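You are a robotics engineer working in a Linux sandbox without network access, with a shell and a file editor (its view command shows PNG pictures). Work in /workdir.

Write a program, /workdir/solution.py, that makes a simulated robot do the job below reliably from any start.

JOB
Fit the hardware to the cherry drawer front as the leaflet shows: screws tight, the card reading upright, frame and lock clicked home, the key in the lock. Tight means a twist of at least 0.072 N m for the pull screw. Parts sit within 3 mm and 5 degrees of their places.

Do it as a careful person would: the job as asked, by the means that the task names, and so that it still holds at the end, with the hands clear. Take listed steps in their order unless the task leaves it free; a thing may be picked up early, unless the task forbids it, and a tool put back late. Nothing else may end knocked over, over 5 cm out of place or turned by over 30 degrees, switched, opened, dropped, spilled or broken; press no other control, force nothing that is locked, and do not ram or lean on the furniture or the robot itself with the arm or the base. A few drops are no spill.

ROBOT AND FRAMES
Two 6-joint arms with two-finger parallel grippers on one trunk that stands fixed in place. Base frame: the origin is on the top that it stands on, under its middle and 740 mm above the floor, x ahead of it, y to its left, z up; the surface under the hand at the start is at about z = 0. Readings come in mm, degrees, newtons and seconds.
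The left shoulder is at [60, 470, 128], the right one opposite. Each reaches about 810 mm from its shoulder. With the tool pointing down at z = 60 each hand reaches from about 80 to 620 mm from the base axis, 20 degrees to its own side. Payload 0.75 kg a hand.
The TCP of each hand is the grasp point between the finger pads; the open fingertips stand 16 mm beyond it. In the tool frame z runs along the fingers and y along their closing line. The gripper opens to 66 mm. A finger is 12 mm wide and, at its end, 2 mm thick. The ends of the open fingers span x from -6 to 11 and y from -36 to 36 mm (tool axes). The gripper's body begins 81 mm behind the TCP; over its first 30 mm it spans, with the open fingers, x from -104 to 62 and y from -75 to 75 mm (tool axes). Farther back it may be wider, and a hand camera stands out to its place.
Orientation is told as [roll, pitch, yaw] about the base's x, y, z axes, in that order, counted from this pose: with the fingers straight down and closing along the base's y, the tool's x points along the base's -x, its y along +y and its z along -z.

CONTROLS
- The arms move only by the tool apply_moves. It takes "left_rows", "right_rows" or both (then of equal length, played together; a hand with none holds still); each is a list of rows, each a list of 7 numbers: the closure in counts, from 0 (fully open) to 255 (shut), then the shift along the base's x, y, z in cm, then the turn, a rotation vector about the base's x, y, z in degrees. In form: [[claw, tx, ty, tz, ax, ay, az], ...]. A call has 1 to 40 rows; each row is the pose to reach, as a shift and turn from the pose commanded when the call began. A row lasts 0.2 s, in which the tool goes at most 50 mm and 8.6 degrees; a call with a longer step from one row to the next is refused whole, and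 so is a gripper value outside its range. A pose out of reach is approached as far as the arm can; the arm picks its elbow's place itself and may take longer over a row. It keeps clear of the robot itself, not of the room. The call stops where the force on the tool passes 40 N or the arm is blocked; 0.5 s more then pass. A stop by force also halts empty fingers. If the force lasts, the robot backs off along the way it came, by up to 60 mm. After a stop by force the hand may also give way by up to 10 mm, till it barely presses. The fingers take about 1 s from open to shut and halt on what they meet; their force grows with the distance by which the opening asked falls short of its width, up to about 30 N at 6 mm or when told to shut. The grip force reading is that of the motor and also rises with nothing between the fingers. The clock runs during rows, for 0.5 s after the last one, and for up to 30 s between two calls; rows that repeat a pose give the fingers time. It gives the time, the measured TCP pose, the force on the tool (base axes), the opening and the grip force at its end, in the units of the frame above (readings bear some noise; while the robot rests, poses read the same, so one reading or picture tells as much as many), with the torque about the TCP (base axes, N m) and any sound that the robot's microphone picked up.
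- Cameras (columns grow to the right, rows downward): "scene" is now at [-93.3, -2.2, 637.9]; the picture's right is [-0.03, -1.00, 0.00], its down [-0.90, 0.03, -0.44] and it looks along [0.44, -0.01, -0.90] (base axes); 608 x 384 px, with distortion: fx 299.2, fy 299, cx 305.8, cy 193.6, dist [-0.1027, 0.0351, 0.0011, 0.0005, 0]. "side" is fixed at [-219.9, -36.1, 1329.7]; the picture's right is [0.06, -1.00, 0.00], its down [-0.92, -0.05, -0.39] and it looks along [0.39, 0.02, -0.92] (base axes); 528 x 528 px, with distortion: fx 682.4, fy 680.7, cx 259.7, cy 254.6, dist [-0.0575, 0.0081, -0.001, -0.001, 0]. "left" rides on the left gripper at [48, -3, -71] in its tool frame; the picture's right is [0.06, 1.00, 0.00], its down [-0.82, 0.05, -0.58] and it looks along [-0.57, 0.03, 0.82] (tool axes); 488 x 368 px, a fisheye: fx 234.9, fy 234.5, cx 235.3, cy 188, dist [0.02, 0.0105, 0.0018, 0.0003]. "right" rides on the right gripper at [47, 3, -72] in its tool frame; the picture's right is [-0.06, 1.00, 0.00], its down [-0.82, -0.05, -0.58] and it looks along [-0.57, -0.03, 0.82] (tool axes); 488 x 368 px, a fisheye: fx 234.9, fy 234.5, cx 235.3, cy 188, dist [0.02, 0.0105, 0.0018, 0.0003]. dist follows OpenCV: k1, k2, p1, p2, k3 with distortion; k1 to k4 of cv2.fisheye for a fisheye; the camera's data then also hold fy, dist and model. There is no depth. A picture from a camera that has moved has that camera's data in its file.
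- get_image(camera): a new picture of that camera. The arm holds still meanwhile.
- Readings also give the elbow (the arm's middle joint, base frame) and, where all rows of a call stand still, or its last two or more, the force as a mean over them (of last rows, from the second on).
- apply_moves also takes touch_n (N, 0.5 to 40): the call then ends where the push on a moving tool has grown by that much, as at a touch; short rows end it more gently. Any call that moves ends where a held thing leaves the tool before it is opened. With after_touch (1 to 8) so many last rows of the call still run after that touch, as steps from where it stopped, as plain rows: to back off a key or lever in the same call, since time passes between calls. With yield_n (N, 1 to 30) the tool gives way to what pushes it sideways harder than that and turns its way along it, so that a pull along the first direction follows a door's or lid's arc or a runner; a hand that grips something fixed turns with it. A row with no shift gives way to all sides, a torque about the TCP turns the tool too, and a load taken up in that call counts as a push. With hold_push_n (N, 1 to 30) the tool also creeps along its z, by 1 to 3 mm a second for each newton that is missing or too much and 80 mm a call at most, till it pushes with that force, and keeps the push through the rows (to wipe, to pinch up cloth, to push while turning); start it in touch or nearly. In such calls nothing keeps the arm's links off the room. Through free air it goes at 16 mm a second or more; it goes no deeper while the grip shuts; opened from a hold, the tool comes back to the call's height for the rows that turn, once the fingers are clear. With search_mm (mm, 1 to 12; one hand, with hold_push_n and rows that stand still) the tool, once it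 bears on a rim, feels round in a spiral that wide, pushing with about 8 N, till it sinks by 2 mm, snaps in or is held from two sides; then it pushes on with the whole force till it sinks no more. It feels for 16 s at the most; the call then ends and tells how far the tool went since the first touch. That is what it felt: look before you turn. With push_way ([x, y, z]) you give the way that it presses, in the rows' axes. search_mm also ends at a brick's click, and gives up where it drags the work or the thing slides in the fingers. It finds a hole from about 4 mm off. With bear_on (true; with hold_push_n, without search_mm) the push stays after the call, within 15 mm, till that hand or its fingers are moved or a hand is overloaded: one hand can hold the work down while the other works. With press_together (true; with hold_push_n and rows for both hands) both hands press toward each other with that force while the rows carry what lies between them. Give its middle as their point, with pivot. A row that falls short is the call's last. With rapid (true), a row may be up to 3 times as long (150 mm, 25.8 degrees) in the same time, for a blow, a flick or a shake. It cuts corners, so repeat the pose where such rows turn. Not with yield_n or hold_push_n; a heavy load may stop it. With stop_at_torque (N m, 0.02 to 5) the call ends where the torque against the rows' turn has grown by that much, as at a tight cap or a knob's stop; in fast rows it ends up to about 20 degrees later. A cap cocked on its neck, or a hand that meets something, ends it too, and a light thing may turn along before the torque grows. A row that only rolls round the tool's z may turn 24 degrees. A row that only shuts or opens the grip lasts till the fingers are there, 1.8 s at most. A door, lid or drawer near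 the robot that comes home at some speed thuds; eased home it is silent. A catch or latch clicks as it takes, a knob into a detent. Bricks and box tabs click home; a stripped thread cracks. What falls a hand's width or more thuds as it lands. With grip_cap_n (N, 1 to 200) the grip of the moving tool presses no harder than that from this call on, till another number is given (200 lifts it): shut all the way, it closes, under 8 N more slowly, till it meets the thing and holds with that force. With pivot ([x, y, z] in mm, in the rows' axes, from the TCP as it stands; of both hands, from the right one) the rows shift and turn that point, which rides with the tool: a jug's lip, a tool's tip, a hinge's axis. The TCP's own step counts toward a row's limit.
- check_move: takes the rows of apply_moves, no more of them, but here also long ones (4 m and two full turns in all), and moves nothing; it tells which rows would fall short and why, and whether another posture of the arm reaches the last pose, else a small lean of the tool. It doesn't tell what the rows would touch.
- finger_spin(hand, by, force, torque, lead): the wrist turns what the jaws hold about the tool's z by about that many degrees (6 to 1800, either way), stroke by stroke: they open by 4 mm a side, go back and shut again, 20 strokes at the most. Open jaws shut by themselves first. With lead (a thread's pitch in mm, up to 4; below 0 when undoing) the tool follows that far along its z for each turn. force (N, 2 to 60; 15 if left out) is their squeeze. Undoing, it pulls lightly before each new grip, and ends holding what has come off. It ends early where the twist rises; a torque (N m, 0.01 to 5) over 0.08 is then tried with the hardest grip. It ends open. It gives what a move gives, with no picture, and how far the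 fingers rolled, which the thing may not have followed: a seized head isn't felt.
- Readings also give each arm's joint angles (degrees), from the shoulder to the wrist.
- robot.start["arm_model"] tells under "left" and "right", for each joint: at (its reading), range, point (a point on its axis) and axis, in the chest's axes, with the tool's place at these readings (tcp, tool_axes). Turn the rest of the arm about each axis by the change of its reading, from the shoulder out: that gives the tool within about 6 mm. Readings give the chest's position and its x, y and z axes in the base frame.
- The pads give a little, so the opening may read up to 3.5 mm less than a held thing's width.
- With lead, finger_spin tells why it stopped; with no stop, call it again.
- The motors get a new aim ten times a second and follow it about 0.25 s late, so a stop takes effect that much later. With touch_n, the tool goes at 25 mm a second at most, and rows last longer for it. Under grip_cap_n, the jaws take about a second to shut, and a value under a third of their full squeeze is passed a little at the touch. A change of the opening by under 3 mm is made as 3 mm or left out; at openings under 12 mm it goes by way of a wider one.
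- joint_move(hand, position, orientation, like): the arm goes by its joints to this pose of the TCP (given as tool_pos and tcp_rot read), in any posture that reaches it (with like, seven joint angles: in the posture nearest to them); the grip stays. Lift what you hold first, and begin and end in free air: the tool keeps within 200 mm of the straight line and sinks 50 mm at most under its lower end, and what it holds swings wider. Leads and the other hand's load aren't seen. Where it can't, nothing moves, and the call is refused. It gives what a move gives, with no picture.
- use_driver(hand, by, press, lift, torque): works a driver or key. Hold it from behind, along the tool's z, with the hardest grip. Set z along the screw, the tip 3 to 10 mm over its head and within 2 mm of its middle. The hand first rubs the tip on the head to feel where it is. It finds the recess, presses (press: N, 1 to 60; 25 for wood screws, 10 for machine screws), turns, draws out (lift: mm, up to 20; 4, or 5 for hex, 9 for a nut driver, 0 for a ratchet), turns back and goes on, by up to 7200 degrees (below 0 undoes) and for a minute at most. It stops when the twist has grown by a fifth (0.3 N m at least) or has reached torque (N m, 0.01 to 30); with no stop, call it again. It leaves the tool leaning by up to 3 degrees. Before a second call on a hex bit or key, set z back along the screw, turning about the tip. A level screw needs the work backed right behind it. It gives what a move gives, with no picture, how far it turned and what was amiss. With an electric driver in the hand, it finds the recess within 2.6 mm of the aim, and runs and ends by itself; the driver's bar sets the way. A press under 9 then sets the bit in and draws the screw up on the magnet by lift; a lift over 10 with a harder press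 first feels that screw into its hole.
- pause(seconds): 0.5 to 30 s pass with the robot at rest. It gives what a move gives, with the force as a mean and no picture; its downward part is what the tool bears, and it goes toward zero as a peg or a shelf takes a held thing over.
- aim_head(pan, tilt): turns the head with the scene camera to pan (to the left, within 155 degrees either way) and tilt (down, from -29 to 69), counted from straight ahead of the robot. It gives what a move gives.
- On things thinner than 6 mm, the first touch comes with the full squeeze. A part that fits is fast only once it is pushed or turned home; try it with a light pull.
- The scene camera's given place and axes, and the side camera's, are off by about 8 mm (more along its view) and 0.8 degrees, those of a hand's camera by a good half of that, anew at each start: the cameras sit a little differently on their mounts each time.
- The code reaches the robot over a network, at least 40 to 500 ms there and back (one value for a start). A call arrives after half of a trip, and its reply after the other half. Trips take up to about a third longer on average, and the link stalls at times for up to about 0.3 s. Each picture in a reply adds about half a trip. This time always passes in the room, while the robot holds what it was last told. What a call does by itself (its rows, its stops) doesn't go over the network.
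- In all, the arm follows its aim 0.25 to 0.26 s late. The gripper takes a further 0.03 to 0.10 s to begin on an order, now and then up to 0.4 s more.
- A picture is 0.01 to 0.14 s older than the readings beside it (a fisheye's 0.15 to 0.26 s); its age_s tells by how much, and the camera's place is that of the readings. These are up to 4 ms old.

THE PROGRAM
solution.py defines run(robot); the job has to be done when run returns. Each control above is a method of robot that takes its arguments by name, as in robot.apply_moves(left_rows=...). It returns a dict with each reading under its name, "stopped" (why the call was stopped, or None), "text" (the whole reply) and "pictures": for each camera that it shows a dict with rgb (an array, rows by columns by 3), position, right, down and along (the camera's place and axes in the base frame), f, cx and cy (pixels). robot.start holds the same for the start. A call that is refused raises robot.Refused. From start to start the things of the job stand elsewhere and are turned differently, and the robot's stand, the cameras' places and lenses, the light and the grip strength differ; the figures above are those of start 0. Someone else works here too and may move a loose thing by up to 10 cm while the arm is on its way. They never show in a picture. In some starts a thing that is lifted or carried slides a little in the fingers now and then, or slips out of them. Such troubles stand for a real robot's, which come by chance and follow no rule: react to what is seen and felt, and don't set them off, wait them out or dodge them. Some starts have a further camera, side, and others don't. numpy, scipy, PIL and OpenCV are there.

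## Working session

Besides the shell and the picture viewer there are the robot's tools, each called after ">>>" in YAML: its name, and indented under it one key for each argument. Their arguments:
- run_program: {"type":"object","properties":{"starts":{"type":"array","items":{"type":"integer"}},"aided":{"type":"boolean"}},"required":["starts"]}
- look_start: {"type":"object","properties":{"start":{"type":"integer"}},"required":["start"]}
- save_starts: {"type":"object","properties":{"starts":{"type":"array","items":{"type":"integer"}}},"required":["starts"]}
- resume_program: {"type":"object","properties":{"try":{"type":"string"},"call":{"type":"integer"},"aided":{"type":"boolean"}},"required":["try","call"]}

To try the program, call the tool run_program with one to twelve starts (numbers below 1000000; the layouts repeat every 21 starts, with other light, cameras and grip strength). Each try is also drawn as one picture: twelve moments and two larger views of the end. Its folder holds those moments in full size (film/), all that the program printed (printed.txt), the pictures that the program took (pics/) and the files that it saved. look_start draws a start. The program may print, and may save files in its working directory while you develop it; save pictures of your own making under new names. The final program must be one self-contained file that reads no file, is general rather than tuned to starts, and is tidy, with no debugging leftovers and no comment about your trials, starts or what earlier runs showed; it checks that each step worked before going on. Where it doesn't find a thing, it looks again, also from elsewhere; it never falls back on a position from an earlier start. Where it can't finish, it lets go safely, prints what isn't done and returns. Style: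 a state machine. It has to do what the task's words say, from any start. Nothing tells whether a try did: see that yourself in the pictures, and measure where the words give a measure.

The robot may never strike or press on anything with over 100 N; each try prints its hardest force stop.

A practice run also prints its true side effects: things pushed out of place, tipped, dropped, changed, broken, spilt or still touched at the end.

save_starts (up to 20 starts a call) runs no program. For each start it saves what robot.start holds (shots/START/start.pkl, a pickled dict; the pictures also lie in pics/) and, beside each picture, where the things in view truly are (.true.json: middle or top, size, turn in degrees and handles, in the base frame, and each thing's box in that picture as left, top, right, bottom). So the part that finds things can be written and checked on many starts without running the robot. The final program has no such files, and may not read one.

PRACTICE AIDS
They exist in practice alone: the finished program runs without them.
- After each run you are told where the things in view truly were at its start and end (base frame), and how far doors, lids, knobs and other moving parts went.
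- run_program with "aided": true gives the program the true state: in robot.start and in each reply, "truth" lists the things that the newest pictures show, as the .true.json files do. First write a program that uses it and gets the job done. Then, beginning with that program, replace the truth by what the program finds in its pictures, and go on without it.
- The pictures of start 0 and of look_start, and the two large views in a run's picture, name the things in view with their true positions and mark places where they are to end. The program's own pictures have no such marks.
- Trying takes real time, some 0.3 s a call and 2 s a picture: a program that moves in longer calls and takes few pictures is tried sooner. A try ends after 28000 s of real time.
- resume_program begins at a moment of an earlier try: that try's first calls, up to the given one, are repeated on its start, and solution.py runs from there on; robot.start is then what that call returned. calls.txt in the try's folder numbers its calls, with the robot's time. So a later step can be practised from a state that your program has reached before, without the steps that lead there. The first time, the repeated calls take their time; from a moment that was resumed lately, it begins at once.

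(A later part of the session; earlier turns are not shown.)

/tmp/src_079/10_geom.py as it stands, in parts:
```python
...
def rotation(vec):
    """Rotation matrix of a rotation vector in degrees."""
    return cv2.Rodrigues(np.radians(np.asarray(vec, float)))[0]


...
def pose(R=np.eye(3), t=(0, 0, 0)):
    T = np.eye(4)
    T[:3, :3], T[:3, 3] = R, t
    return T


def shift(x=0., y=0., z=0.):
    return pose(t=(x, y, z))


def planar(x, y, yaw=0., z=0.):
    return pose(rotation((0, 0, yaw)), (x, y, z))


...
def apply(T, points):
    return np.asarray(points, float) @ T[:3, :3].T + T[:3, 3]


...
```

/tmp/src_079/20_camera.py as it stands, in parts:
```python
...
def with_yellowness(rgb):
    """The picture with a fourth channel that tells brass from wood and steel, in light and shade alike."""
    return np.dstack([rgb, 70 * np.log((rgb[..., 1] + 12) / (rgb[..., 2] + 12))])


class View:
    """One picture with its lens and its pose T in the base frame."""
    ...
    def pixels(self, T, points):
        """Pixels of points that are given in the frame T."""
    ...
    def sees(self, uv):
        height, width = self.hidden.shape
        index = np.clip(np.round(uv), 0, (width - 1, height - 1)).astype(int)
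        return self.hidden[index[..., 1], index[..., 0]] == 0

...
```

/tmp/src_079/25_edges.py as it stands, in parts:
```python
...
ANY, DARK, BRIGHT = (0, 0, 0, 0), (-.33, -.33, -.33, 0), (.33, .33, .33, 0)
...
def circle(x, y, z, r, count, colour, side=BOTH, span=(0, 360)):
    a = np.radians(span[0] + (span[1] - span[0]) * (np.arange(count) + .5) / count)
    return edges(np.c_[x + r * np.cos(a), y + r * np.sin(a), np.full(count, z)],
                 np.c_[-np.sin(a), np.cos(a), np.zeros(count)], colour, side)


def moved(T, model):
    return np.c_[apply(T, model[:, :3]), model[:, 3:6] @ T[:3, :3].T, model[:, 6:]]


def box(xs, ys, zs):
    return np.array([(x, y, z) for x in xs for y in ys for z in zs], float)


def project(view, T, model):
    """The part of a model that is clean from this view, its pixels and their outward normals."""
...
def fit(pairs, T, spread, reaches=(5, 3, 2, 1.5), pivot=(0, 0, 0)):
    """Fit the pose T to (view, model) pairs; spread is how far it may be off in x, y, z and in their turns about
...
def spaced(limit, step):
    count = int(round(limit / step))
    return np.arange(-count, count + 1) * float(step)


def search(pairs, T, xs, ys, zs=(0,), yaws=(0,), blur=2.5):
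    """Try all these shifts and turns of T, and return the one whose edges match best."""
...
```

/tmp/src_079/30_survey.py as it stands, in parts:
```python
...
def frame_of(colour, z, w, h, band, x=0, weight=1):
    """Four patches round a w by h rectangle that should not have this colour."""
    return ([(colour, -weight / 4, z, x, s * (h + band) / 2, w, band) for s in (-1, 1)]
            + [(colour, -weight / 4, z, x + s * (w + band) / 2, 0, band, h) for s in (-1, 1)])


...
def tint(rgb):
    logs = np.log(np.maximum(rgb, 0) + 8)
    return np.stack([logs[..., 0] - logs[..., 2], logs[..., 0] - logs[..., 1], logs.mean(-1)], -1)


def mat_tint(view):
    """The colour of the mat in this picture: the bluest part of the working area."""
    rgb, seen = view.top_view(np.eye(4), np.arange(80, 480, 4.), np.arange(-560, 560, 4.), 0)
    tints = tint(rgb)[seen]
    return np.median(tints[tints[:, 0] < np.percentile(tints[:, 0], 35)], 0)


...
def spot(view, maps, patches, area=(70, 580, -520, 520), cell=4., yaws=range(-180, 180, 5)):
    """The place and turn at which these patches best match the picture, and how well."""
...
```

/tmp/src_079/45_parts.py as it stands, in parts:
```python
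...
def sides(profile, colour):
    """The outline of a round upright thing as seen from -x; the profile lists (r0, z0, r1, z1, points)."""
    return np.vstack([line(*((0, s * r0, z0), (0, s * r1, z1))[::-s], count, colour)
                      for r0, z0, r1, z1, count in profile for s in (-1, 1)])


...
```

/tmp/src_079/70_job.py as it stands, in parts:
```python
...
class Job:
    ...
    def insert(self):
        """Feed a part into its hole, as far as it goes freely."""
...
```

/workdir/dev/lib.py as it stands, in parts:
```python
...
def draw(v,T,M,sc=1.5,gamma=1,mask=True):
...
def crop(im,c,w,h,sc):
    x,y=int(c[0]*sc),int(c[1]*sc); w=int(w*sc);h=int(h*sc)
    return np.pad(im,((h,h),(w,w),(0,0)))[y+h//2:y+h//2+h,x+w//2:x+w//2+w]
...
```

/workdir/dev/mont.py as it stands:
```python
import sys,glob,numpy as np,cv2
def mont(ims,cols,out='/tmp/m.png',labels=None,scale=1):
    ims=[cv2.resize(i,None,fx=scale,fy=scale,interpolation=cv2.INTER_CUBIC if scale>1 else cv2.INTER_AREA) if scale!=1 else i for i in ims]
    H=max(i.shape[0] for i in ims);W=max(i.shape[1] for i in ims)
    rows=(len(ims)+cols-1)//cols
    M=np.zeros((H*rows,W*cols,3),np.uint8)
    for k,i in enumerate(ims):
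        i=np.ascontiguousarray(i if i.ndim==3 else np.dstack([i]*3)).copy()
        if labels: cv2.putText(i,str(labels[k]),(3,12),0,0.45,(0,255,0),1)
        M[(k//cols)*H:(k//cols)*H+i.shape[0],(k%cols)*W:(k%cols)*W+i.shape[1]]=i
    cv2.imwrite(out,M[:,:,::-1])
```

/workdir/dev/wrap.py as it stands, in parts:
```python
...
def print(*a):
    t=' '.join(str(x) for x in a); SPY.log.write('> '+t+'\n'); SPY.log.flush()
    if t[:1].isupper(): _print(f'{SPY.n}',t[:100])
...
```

```bash
cd /workdir && cat > dev/drops.py <<'EOF'
from lib import *
def load(pat='080_*'):
    out=[]
    for f in sorted(glob.glob(f'/workdir/runs/{pat}/drops.pkl')):
        for k,(views,tr,p,places) in enumerate(pickle.load(open(f,'rb'))):
            vs=[]
            for d in views:
                v=View.__new__(View); v.__dict__.update(d); v.image=with_yellowness(v.image.astype(np.float32)); vs.append(v)
            out.append((f.split('start')[1].split('/')[0]+'.%d'%k,vs,tr,p,places))
    return out
if __name__=='__main__':
    D=load(); ims=[]; lab=[]
    for name,vs,tr,p,_ in D:
        print(name,tr['centre'],tr['yaw'],tr['tilt'],(np.array(tr['centre'])-p)[:2].round(),end=' | ')
        v=vs[0]; c=v.pixels(np.eye(4),tr['centre'])
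        ims.append(crop(draw(v,None,None,2,1,False),c,80,80,2)); lab.append('%s %d'%(name,tr['tilt']))
    mont(ims,9,labels=lab)
EOF
python3 dev/drops.py
```

```text
100.0 [304.0, 178.0, 39.0] -89.0 0 [7. 8.] | 100.1 [326.0, 81.0, 11.0] 59.0 81 [ -5. -27.] | 100.2 [364.0, 21.0, 29.0] 135.0 86 [ 0. -7.] | 100.3 [363.0, 121.0, 12.0] 79.0 180 [28.  9.] | 100.4 [258.0, 226.0, 26.0] 90.0 76 [-25.   8.] | 100.5 [289.0, 130.0, 12.0] 15.0 180 [ 23. -18.] | 100.6 [331.0, 180.0, 32.0] 13.0 149 [ 7. -2.] | 100.7 [259.0, 228.0, 27.0] 133.0 81 [-16.   6.] | 100.8 [257.0, 209.0, 26.0] -104.0 76 [-69.  48.] | 103.0 [246.0, 245.0, 26.0] -71.0 76 [-12.  -2.] | 103.1 [241.0, 267.0, 26.0] 116.0 76 [-35.  44.] | 103.2 [379.0, 119.0, 11.0] 156.0 82 [ 54. -19.] | 103.3 [191.0, 255.0, 27.0] -56.0 79 [ 11. -23.] | 103.4 [188.0, 264.0, 27.0] 9.0 82 [-80. 106.] | 103.5 [288.0, 104.0, 11.0] 3.0 82 [  9. -32.] | 103.6 [303.0, 107.0, 11.0] 44.0 82 [-30.  26.] | 103.7 [264.0, 143.0, 12.0] -101.0 180 [ -5. -76.] | 103.8 [319.0, 80.0, 12.0] -90.0 180 [-1.  3.] | 106.0 [337.0, 355.0, 22.0] -99.0 49 [-9.  4.] | 106.1 [372.0, 23.0, 26.0] -93.0 67 [-12. -13.] | 106.2 [370.0, 19.0, 28.0] -56.0 95 [ 29. -75.] | 106.3 [322.0, 85.0, 10.0] -122.0 76 [-42.   9.] | 106.4 [318.0, 78.0, 11.0] -109.0 82 [ -47. -142.] | 106.5 [325.0, 66.0, 11.0] -127.0 81 [-63.   1.] | 106.6 [380.0, 41.0, 30.0] -119.0 82 [14.  4.] | 106.7 [376.0, 37.0, 29.0] -113.0 76 [5. 8.] | 106.8 [301.0, 91.0, 11.0] 6.0 82 [-40.  36.] | 98.0 [364.0, 152.0, 12.0] -73.0 180 [42. 19.] | 98.1 [355.0, 174.0, 12.0] -46.0 180 [ 8. -8.] | 98.2 [280.0, 249.0, 28.0] -44.0 180 [-3. -1.] | 98.3 [326.0, 96.0, 12.0] -51.0 180 [-1.  2.] | 98.4 [358.0, 101.0, 11.0] -167.0 82 [-19.  14.] | 98.5 [330.0, 127.0, 12.0] -64.0 180 [  6. -26.] | 98.6 [393.0, 86.0, 11.0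] 16.0 82 [2. 8.] | 98.7 [349.0, 134.0, 12.0] 61.0 0 [-6. 30.] | 98.8 [309.0, 239.0, 28.0] 57.0 0 [-3. -1.] | Traceback (most recent call last):
  File "/workdir/dev/drops.py", line 17, in <module>
    mont(ims,9,labels=lab)
    ~~~~^^^^^^^^^^^^^^^^^^
  File "/workdir/dev/mont.py", line 9, in mont
    if labels: cv2.putText(i,str(labels[k]),(3,12),0,0.45,(0,255,0),1)
               ~~~~~~~~~~~^^^^^^^^^^^^^^^^^^^^^^^^^^^^^^^^^^^^^^^^^^^^
cv2.error: OpenCV(4.12.0) :-1: error: (-5:Bad argument) in function 'putText'
> Overload resolution failed:
>  - Layout of the output array img is incompatible with cv::Mat
>  - Expected Ptr<cv::UMat> for argument 'img'
```

View /tmp/m.png

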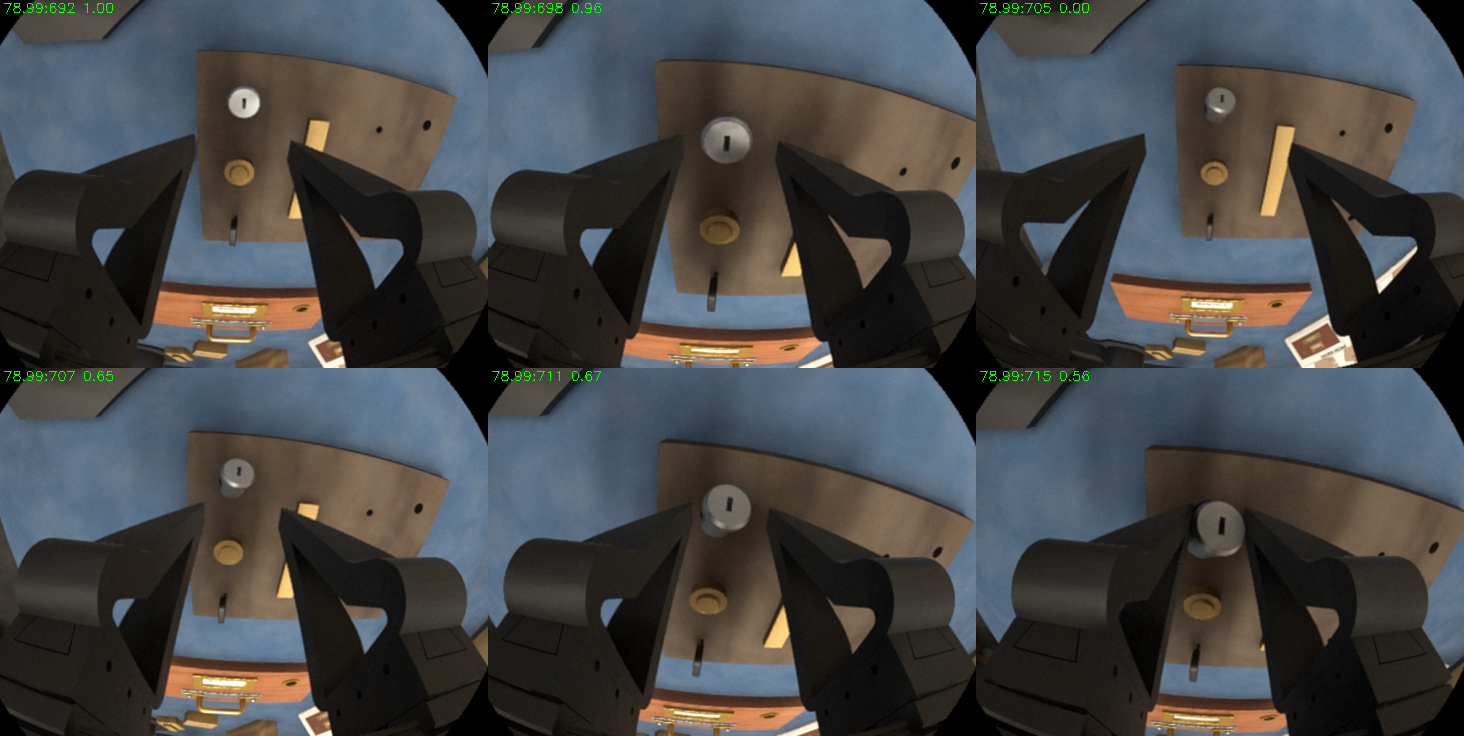

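```bash
cd /workdir && sed -i 's/ims.append(crop(draw(v,None,None,2,1,False),c,80,80,2))/ims.append(crop(draw(v,None,None,2,1,False),np.clip(c,0,(487,367)),80,80,2).copy())/' dev/drops.py && python3 dev/drops.py >/dev/null && echo ok
```

```text
ok
```

View /tmp/m.png

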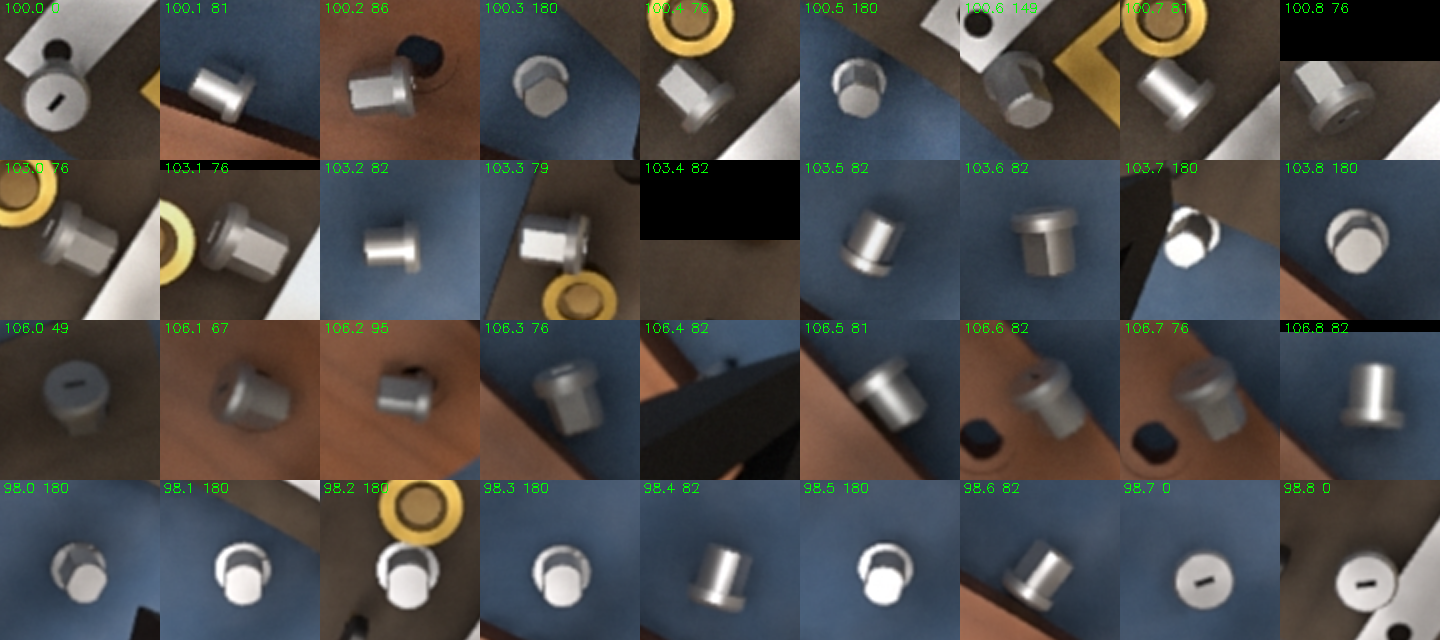

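```bash
cd /workdir && cat > /tmp/det.py <<'EOF'
import sys; sys.path.insert(0,'/workdir/dev')
from drops import *
def lock_outline(view, T):
    x, y, z = (inv(T) @ view.T)[:3, 3]
    far = 0 if z > 0 else 180
    model = np.vstack([sides([(RB, -16.5, RB, -4, 7), (12, 1, 12, 5, 3)], ANY),
                       circle(0, 0, 5.6, 11.5, 12, ANY, span=(far - 80, far + 80)),
                       circle(0, 0, .3, 11.8, 8, ANY, span=(far + 100, far + 260)),
                       circle(0, 0, -17.7, RB-.3, 10, ANY, span=(far + 100, far + 260))])
    return moved(planar(0, 0, math.degrees(math.atan2(-y, -x))), model)
RB=9.
def fit_lock(view,T,spread=(5,5,5,12,12,.01),reaches=(5,3,2,1.5)):
    for _ in range(2):
        T,m=fit([(view,lock_outline(view,T))],T,spread,reaches,pivot=(0,0,-6))
    return T,m
def hunt_lock(view, middle):
    fits=[]
    for tilt,step in ((45,30),(82,20),(180,360)):
        for yaw in range(0,360,step):
            R=pose(rotation((0,0,yaw))@rotation((0,tilt,0)))@shift(z=6)
            for off in box((-50,50),(-50,50),(20,)):
                L=shift(*off+(middle[0],middle[1],0))
                T=search([(view,moved(R,lock_outline(view,L@R))[::2])],L,spaced(51,3),spaced(51,3),blur=2)@R
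                T,m=fit([(view,lock_outline(view,T))],T,(5,5,5,12,12,.01),(5,3,2,1.5),pivot=(0,0,-6))
                fits.append((T,m*view.sees(project(view,T,lock_outline(view,T))[1]).mean()))
    fits.sort(key=lambda f:-f[1])
    return fits
if __name__=='__main__':
    D=load(); ims=[]; lab=[]; k=int(sys.argv[1])
    for name,vs,tr,p,_ in D:
        v=vs[k]; t0=time.time()
        F=hunt_lock(v,p if k<2 else tr['centre']); T,m=F[0]; T,m2=fit_lock(v,T)
        c=apply(T,(0,0,-6)); other=max([f[1] for f in F if norm(apply(f[0],(0,0,-6))[:2]-tr['centre'][:2])>25],default=0)
        print(name,'m %.2f %.2f other %.2f'%(m,m2,other),'err',(c-tr['centre']).round(),'tilt %.0f/%d'%(np.degrees(np.arccos(T[2,2])),tr['tilt']),'%.0fs'%(time.time()-t0),flush=True)
        ims.append(crop(draw(v,T,lock_outline(v,T),2,1,False),np.clip(v.pixels(np.eye(4),c),0,(487,367)),80,80,2).copy()); lab.append('%s %.2f'%(name,m2))
    mont(ims,9,labels=lab)
EOF
timeout 550 python3 /tmp/det.py 0
```

```text
100.0 m 0.74 0.66 other 0.47 err [ -0. -13. -15.] tilt 13/0 2s
100.1 m 0.68 0.76 other 0.56 err [-5. -8.  3.] tilt 89/81 2s
100.2 m 0.76 0.76 other 0.00 err [ -3. -10. -12.] tilt 84/86 2s
100.3 m 0.82 0.76 other 0.66 err [-5. -7.  3.] tilt 176/180 2s
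100.4 m 0.86 0.88 other 0.70 err [ -4. -13. -12.] tilt 79/76 2s
100.5 m 0.76 0.80 other 0.64 err [-8. -5. 10.] tilt 169/180 2s
100.6 m 0.74 0.60 other 0.74 err [73. 90.  2.] tilt 60/149 2s
100.7 m 0.94 0.94 other 0.72 err [ -3. -12.  -7.] tilt 77/81 2s
100.8 m 0.62 0.56 other 0.62 err [ 43. -39.  -9.] tilt 48/76 2s
103.0 m 0.68 0.56 other 0.68 err [-30.  -0.   7.] tilt 31/76 2s
103.1 m 0.66 0.58 other 0.66 err [-20. -22.   1.] tilt 43/76 2s
103.2 m 0.68 0.94 other 0.54 err [  5.  -8. -11.] tilt 78/82 2s
103.3 m 0.82 0.84 other 0.70 err [ -0.  -4. -10.] tilt 77/79 2s
103.4 m 0.64 0.64 other 0.64 err [109. -63.  -1.] tilt 58/82 2s
103.5 m 0.64 0.60 other 0.64 err [ 7. 96. 23.] tilt 77/82 2s
103.6 m 0.54 0.60 other 0.54 err [  74. -104.    2.] tilt 63/82 2s
103.7 m 0.68 0.86 other 0.68 err [-50.  98. -11.] tilt 179/180 2s
103.8 m 0.94 0.92 other 0.34 err [-1. -1.  2.] tilt 178/180 2s
106.0 m 0.68 0.66 other 0.66 err [-7.  0. 10.] tilt 165/49 2s
106.1 m 0.62 0.52 other 0.40 err [  4.  -4. -11.] tilt 48/67 2s
106.2 m 0.72 0.66 other 0.40 err [  2.   2. -10.] tilt 45/95 2s
106.3 m 0.56 0.56 other 0.56 err [ 53. -61.  -1.] tilt 161/76 2s
106.4 m 0.66 0.64 other 0.66 err [ 28. 215.  18.] tilt 174/82 2s
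106.5 m 0.58 0.56 other 0.44 err [-1.  1. -4.] tilt 171/81 2s
106.6 m 0.56 0.56 other 0.52 err [ 5.  1. -9.] tilt 80/82 2s
106.7 m 0.62 0.64 other 0.48 err [ 13.  -2. -20.] tilt 30/76 2s
106.8 m 0.52 0.52 other 0.52 err [ 72. -79.   4.] tilt 44/82 2s
98.0 m 0.64 0.78 other 0.62 err [ 8. -5. -5.] tilt 47/180 2s
98.1 m 0.82 0.90 other 0.60 err [ 8. -7. -8.] tilt 44/180 2s
98.2 m 0.74 0.66 other 0.58 err [ 13.  -9. -17.] tilt 36/180 2s
98.3 m 0.80 0.78 other 0.00 err [  7.  -9. -10.] tilt 39/180 2s
98.4 m 0.64 0.58 other 0.64 err [ 33. -79.  11.] tilt 53/82 2s
98.5 m 0.78 0.72 other 0.58 err [ 4. -3.  4.] tilt 172/180 2s
98.6 m 0.70 0.68 other 0.54 err [ 2. -3.  7.] tilt 72/82 2s
98.7 m 0.66 0.66 other 0.60 err [ 8. -5. -2.] tilt 172/0 2s
98.8 m 0.76 0.72 other 0.76 err [ 39. -15.  -8.] tilt 94/0 2s
```

```bash
cd /workdir && cat src/30_survey.py && cat > /tmp/g.py <<'EOF'
import sys; sys.path.insert(0,'/workdir/dev')
from drops import *
D=load(); ims=[]
for name,vs,tr,p,_ in D:
    if name in('100.4','103.5','106.0','106.6','98.1','103.7'):
        v=vs[0]; rgb=cv2.GaussianBlur(v.image[...,:3],(0,0),1)+4
        w=np.log(rgb[...,0]/rgb[...,2]); g=np.log(rgb[...,1]/np.sqrt(rgb[...,0]*rgb[...,2]))
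        ims+= [draw(v,None,None,.72,1,False), cv2.resize(np.uint8(np.clip(np.dstack([128+300*w,128+600*g,128-300*w]),0,255)),None,fx=.72,fy=.72)]
mont(ims,4)
EOF
python3 /tmp/g.py
```

```text
# ---------------------------------------------------------------- finding things by colour

# Colours as log(R/B), log(R/G) and log brightness, each less that of the mat.
COLOURS = {'mat': (0, 0, 0), 'cherry': (1.11, .61, .1), 'walnut': (.73, .36, -.23), 'white': (.5, .25, .8),
           'tan': (1.07, .44, .2), 'brass': (1.6, .45, .3), 'red': (1.65, 1.2, 0), 'black': (.47, .24, -1.1)}


def frame_of(colour, z, w, h, band, x=0, weight=1):
    """Four patches round a w by h rectangle that should not have this colour."""
    return ([(colour, -weight / 4, z, x, s * (h + band) / 2, w, band) for s in (-1, 1)]
            + [(colour, -weight / 4, z, x + s * (w + band) / 2, 0, band, h) for s in (-1, 1)])


# How each thing looks from above: patches of (colour, weight, height, x, y, width, depth).
LOOKS = {
    'front': [('cherry', 1, 19, 0, 0, 340, 144)] + frame_of('cherry', 19, 346, 150, 30),
    'board': [('walnut', 1, 16, 0, 0, 190, 240), ('white', .3, 27, 0, -26, 150, 28), ('brass', .5, 22, 0, 62, 120, 100)]
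    + frame_of('walnut', 16, 196, 246, 30),
    'screws': [('tan', 1, 30, 0, 0, 50, 80), ('white', -1, 30, 0, 0, 50, 80)] + frame_of('tan', 30, 62, 92, 12),
    'card': [('white', .6, 32, 0, -5, 76, 28), ('red', .6, 32, 0, 14, 76, 10)] + frame_of('white', 32, 80, 42, 12),
    'driver': [('red', .3, 220, 0, 0, 36, 36), ('red', .3, 110, 0, 0, 30, 30), ('brass', .2, 180, 84, 0, 20, 20),
               ('brass', .2, 120, 84, 0, 16, 16), ('tan', .5, 70, 42, 0, 190, 70)]
    + frame_of('red', 226, 46, 46, 12, 0, .5) + frame_of('tan', 70, 190, 70, 12, 42, .5),
}


def tint(rgb):
    logs = np.log(np.maximum(rgb, 0) + 8)
    return np.stack([logs[..., 0] - logs[..., 2], logs[..., 0] - logs[..., 1], logs.mean(-1)], -1)


def mat_tint(view):
    """The colour of the mat in this picture: the bluest part of the working area."""
    rgb, seen = view.top_view(np.eye(4), np.arange(80, 480, 4.), np.arange(-560, 560, 4.), 0)
    tints = tint(rgb)[seen]
    return np.median(tints[tints[:, 0] < np.percentile(tints[:, 0], 35)], 0)


def colour_maps(view, mat):
    """For each known colour, how surely each pixel has it."""
    metric = np.array([[1 / .2, -.5 / .05, 0], [0, 1 / .05, 0], [0, 0, 1 / .35]])
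    tints = (tint(view.image) - mat) @ metric
    far = np.stack([((tints - np.array(c) @ metric) ** 2).sum(-1) for c in COLOURS.values()])
    near = np.exp(-.5 * (far - far.min(0))).astype(np.float32)
    return dict(zip(COLOURS, near / near.sum(0)))


def spot(view, maps, patches, area=(70, 580, -520, 520), cell=4., yaws=range(-180, 180, 5)):
    """The place and turn at which these patches best match the picture, and how well."""
    xs, ys = np.arange(area[0], area[1], cell), np.arange(area[2], area[3], cell)
    X, Y = np.meshgrid(xs, ys, indexing='ij')
    layers = {}
    for colour, _, z, *_ in patches:
        uv = view.pixels(np.eye(4), np.stack([X, Y, np.full(X.shape, float(z))], -1))
        layers[colour, z] = view.sample(uv, maps[colour], cv2.INTER_LINEAR) * view.sees(uv)
    half = int(max(math.hypot(abs(x) + w / 2, abs(y) + h / 2) for *_, x, y, w, h in patches) / cell) + 1
    grid = np.stack(np.meshgrid(*[np.arange(-half, half + 1) * cell] * 2, indexing='ij'), -1)
    found = []
    for yaw in yaws:
        local = grid @ rotation((0, 0, yaw))[:2, :2]
        kernels = dict.fromkeys(layers, 0)
        for colour, weight, z, x, y, w, h in patches:
            inside = np.clip((np.array([w, h]) / 2 - abs(local - (x, y))) / cell + .5, 0, 1).prod(-1)
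            kernels[colour, z] = kernels[colour, z] + weight * inside / inside.sum()
        score = sum(cv2.filter2D(layers[k], -1, kernels[k], borderType=cv2.BORDER_CONSTANT) for k in layers)
        i, j = np.unravel_index(score.argmax(), score.shape)
        found.append((planar(xs[i], ys[j], yaw), score[i, j]))
    return best(found)
```

View /tmp/m.png

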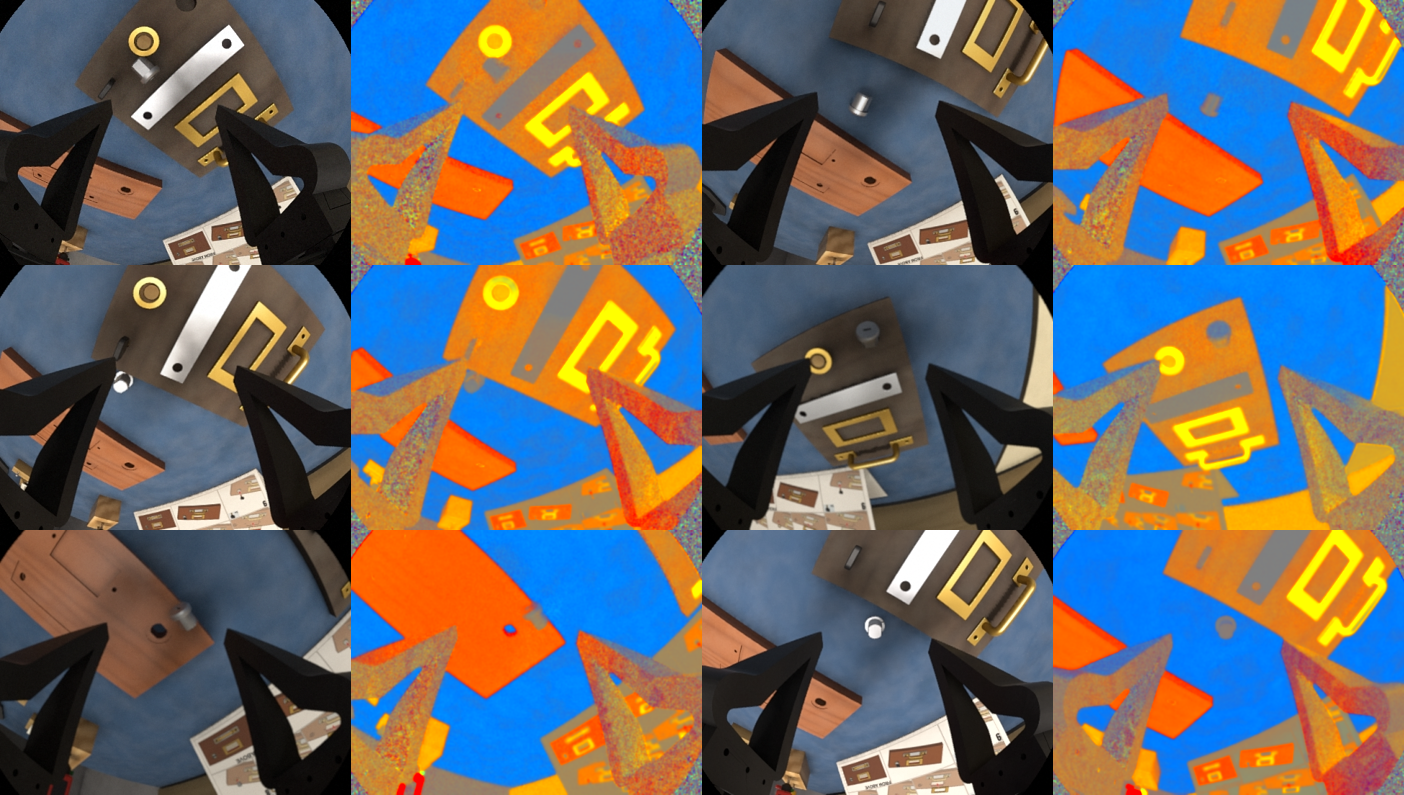

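```bash
cd /workdir && cat > /tmp/det.py <<'EOF'
import sys,copy; sys.path.insert(0,'/workdir/dev')
from drops import *
def steel_view(view):
    tints = cv2.GaussianBlur(tint(view.image), (0, 0), .8) - mat_tint(view)
    grey = 120 * np.exp(-np.square((tints[..., 0] - W0) / SG)**2) * (tints[..., 2] > -.5)
    grey = cv2.morphologyEx(grey.astype(np.float32), cv2.MORPH_OPEN, np.ones((5, 5)))
    view=copy.copy(view); view.image = with_yellowness(np.dstack([grey] * 3)); return view
W0,SG=.45,.2
if __name__=='__main__':
    D=load(); ims=[]; lab=[]; k=int(sys.argv[1])
    for name,vs,tr,p,_ in D:
        v=vs[k]; c=np.clip(v.pixels(np.eye(4),tr['centre']),0,(487,367))
        t=tint(v.image)-mat_tint(v); x,y=c.astype(int); q=t[max(y-3,0):y+4,max(x-3,0):x+4].reshape(-1,3)
        print(name,np.median(q,0).round(2),end=' ')
        ims.append(crop(draw(steel_view(v),None,None,2,1,False),c,80,80,2).copy()); lab.append(name)
    mont(ims,9,labels=lab)
EOF
timeout 550 python3 /tmp/det.py 2
```

```text
100.0 [ 0.45  0.23 -0.17] 100.1 [ 0.34  0.17 -0.06] 100.2 [0.7  0.38 0.  ] 100.3 [0.54 0.25 0.  ] 100.4 [ 0.54  0.29 -0.31] 100.5 [ 0.55  0.26 -0.07] 100.6 [ 0.42  0.21 -0.14] 100.7 [ 0.53  0.26 -0.22] 100.8 [ 0.63  0.33 -0.61] 103.0 [0.46 0.23 0.21] 103.1 [0.43 0.21 0.14] 103.2 [0.42 0.21 0.31] 103.3 [0.4  0.2  0.29] 103.4 [ 0.19  0.12 -0.26] 103.5 [ 0.4   0.21 -0.03] 103.6 [0.48 0.24 0.16] 103.7 [0.47 0.23 0.11] 103.8 [0.45 0.23 0.38] 106.0 [ 0.37  0.2  -0.19] 106.1 [0.49 0.24 0.25] 106.2 [0.49 0.25 0.26] 106.3 [0.5  0.25 0.16] 106.4 [0.52 0.27 0.06] 106.5 [0.44 0.22 0.37] 106.6 [ 0.54  0.29 -0.02] 106.7 [0.51 0.27 0.05] 106.8 [0.42 0.21 0.45] 98.0 [ 0.35  0.19 -0.2 ] 98.1 [ 0.43  0.22 -0.02] 98.2 [ 0.48  0.24 -0.2 ] 98.3 [ 0.32  0.17 -0.18] 98.4 [0.43 0.21 0.49] 98.5 [ 0.33  0.18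 -0.13] 98.6 [0.42 0.21 0.45] 98.7 [ 0.47  0.23 -0.01] 98.8 [0.43 0.21 0.29] 
```

View /tmp/m.png

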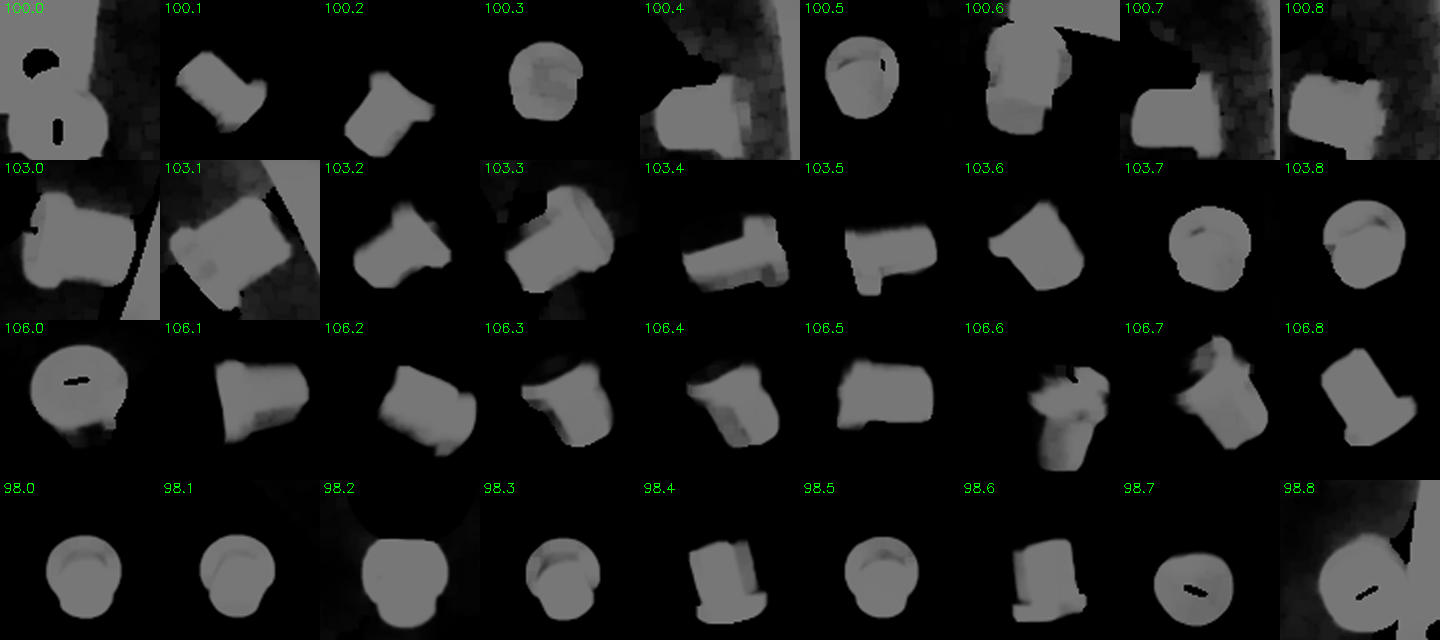

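```bash
cd /workdir && cat > /tmp/det.py <<'EOF'
import sys,copy; sys.path.insert(0,'/workdir/dev')
from drops import *
def steel_map(view):
    tints = tint(view.image) - mat_tint(view)
    return np.float32((abs(tints[..., 0] - .45) < .16) & (tints[..., 2] > -.5))
BLOB=[('steel', 1, 20, 0, 0, 14, 14)] + frame_of('steel', 20, 34, 34, 8, weight=2)
def lock_outline(view, T):
    x, y, z = (inv(T) @ view.T)[:3, 3]
    far = 0 if z > 0 else 180
    model = np.vstack([sides([(RB, -16.5, RB, -4, 7), (12, 1, 12, 5, 3)], ANY),
                       circle(0, 0, 5.6, 11.5, 12, ANY, span=(far - 80, far + 80)),
                       circle(0, 0, .3, 11.8, 8, ANY, span=(far + 100, far + 260)),
                       circle(0, 0, -17.7, RB-.3, 10, ANY, span=(far + 100, far + 260))])
    return moved(planar(0, 0, math.degrees(math.atan2(-y, -x))), model)
RB=9.
def fit_lock(view,T,spread=(5,5,5,10,10,.01),reaches=(5,3,2,1.5)):
    return fit([(view,lock_outline(view,T))],T,spread,reaches,pivot=(0,0,-6))
def pose_lock(view, P):
    fits=[]
    for tilt,step in ((50,30),(80,20),(180,360)):
        for yaw in range(0,360,step):
            R=pose(rotation((0,0,yaw))@rotation((0,tilt,0)))@shift(z=6)
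            for z in (5,20,35):
                L=shift(*P+(view.T[:3,3]-P)*(z-P[2])/(view.T[2,3]-P[2]))
                T=search([(view,moved(R,lock_outline(view,L@R)))],L,spaced(5,1),spaced(5,1),blur=1.5)@R
                fits.append(fit_lock(view,T))
    fits.sort(key=lambda f:-f[1])
    return fits
if __name__=='__main__':
    D=load(); ims=[]; lab=[]; k=int(sys.argv[1])
    for name,vs,tr,p,_ in D:
        v=vs[k]; t0=time.time(); x,y=(p if k<2 else tr['centre'])[:2]; s=100 if k<2 else 25
        B,sc=spot(v,{'steel':steel_map(v)},BLOB,(x-s,x+s,y-s,y+s),2,(0,))
        P=B[:3,3]+(0,0,20)
        if norm(P[:2]-tr['centre'][:2])>22: print(name,'blob off',(P-tr['centre']).round(),'%.2f'%sc); continue
        F=pose_lock(v,P); T,m=F[0]; T,m2=fit_lock(v,T)
        c=apply(T,(0,0,-6)); other=max([f[1] for f in F if f[0][:3,2]@T[:3,2]<.85],default=0)
        print(name,'blob %.2f m %.2f %.2f other %.2f'%(sc,m,m2,other),'err',(c-tr['centre']).round(),'tilt %.0f/%d'%(np.degrees(np.arccos(T[2,2])),tr['tilt']),'%.0fs'%(time.time()-t0),flush=True)
        ims.append(crop(draw(v,T,lock_outline(v,T),2,1,False),np.clip(v.pixels(np.eye(4),c),0,(487,367)),80,80,2).copy()); lab.append('%s %.2f'%(name,m2))
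    mont(ims,9,labels=lab)
EOF
timeout 550 python3 /tmp/det.py 2
```

```text
100.0 blob 0.69 m 0.62 0.56 other 0.60 err [-10.   6. -35.] tilt 80/0 1s
100.1 blob 0.95 m 0.76 0.80 other 0.62 err [-4. -5. 11.] tilt 78/81 1s
100.2 blob 0.98 m 0.66 0.72 other 0.50 err [ -7. -16. -17.] tilt 93/86 1s
100.3 blob 1.00 m 0.82 0.78 other 0.70 err [-1. -5.  5.] tilt 177/180 1s
100.4 blob 0.96 m 0.72 0.80 other 0.68 err [ -6. -10.  -0.] tilt 76/76 1s
100.5 blob 1.00 m 0.74 0.64 other 0.74 err [ 2. -7. -8.] tilt 41/180 1s
100.6 blob 0.73 m 0.74 0.72 other 0.66 err [ 1. -5.  2.] tilt 72/149 1s
100.7 blob 1.00 m 0.82 0.80 other 0.58 err [ -7. -15.  -9.] tilt 85/81 1s
100.8 blob 1.00 m 0.74 0.74 other 0.56 err [ -7. -10.  -2.] tilt 79/76 1s
103.0 blob 0.81 m 0.64 0.62 other 0.58 err [-0. -1. -1.] tilt 71/76 1s
103.1 blob 0.87 m 0.92 0.86 other 0.62 err [-2. -0.  5.] tilt 80/76 1s
103.2 blob 0.91 m 0.66 0.64 other 0.50 err [-0. -3. -6.] tilt 79/82 1s
103.3 blob 0.99 m 0.80 0.74 other 0.64 err [ -3.  -4. -14.] tilt 79/79 1s
103.4 blob 0.86 m 0.70 0.80 other 0.56 err [1. 1. 5.] tilt 92/82 1s
103.5 blob 0.92 m 0.86 0.88 other 0.56 err [ 3.  3. -0.] tilt 81/82 1s
103.6 blob 0.98 m 0.64 0.58 other 0.52 err [-0. -1. -1.] tilt 79/82 1s
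103.7 blob 1.00 m 0.76 0.74 other 0.70 err [1. 3. 5.] tilt 177/180 1s
103.8 blob 1.00 m 0.78 0.66 other 0.70 err [  5.  -2. -10.] tilt 34/180 1s
106.0 blob 0.95 m 0.68 0.60 other 0.64 err [ 3. -0. -8.] tilt 52/49 1s
106.1 blob 0.94 m 0.60 0.66 other 0.56 err [  8.  -4. -17.] tilt 81/67 1s
106.2 blob 1.00 m 0.56 0.50 other 0.56 err [ 18.  -0. -29.] tilt 54/95 1s
106.3 blob 0.93 m 0.78 0.70 other 0.64 err [ 3.  3. -1.] tilt 73/76 1s
106.4 blob 0.98 m 0.58 0.50 other 0.56 err [ 5. -1. -7.] tilt 81/82 1s
106.5 blob 0.99 m 0.92 0.92 other 0.70 err [ 0.  2. -5.] tilt 78/81 1s
106.6 blob 0.97 m 0.74 0.74 other 0.54 err [ 6.  4. -2.] tilt 79/82 1s
106.7 blob 0.98 m 0.66 0.64 other 0.52 err [  8.   0. -15.] tilt 80/76 1s
106.8 blob 0.96 m 0.58 0.56 other 0.56 err [-5.  0.  0.] tilt 94/82 1s
98.0 blob 1.00 m 0.84 0.86 other 0.78 err [  3. -11. -12.] tilt 46/180 1s
98.1 blob 0.99 m 0.80 0.76 other 0.70 err [ 10.  -6. -14.] tilt 46/180 1s
98.2 blob 1.00 m 0.78 0.84 other 0.76 err [  9.  -8. -12.] tilt 51/180 1s
98.3 blob 1.00 m 0.82 0.70 other 0.74 err [  4. -11. -12.] tilt 44/180 1s
98.4 blob 1.00 m 0.68 0.60 other 0.60 err [ 2. -4.  7.] tilt 70/82 1s
98.5 blob 1.00 m 0.84 0.86 other 0.68 err [  7.  -9. -12.] tilt 45/180 1s
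98.6 blob 1.00 m 0.70 0.64 other 0.60 err [ 1. -6.  4.] tilt 68/82 1s
98.7 blob 0.93 m 0.66 0.66 other 0.62 err [11. -5. -5.] tilt 28/0 1s
98.8 blob 0.76 m 0.62 0.62 other 0.60 err [ 10. -15.  -8.] tilt 59/0 1s
```

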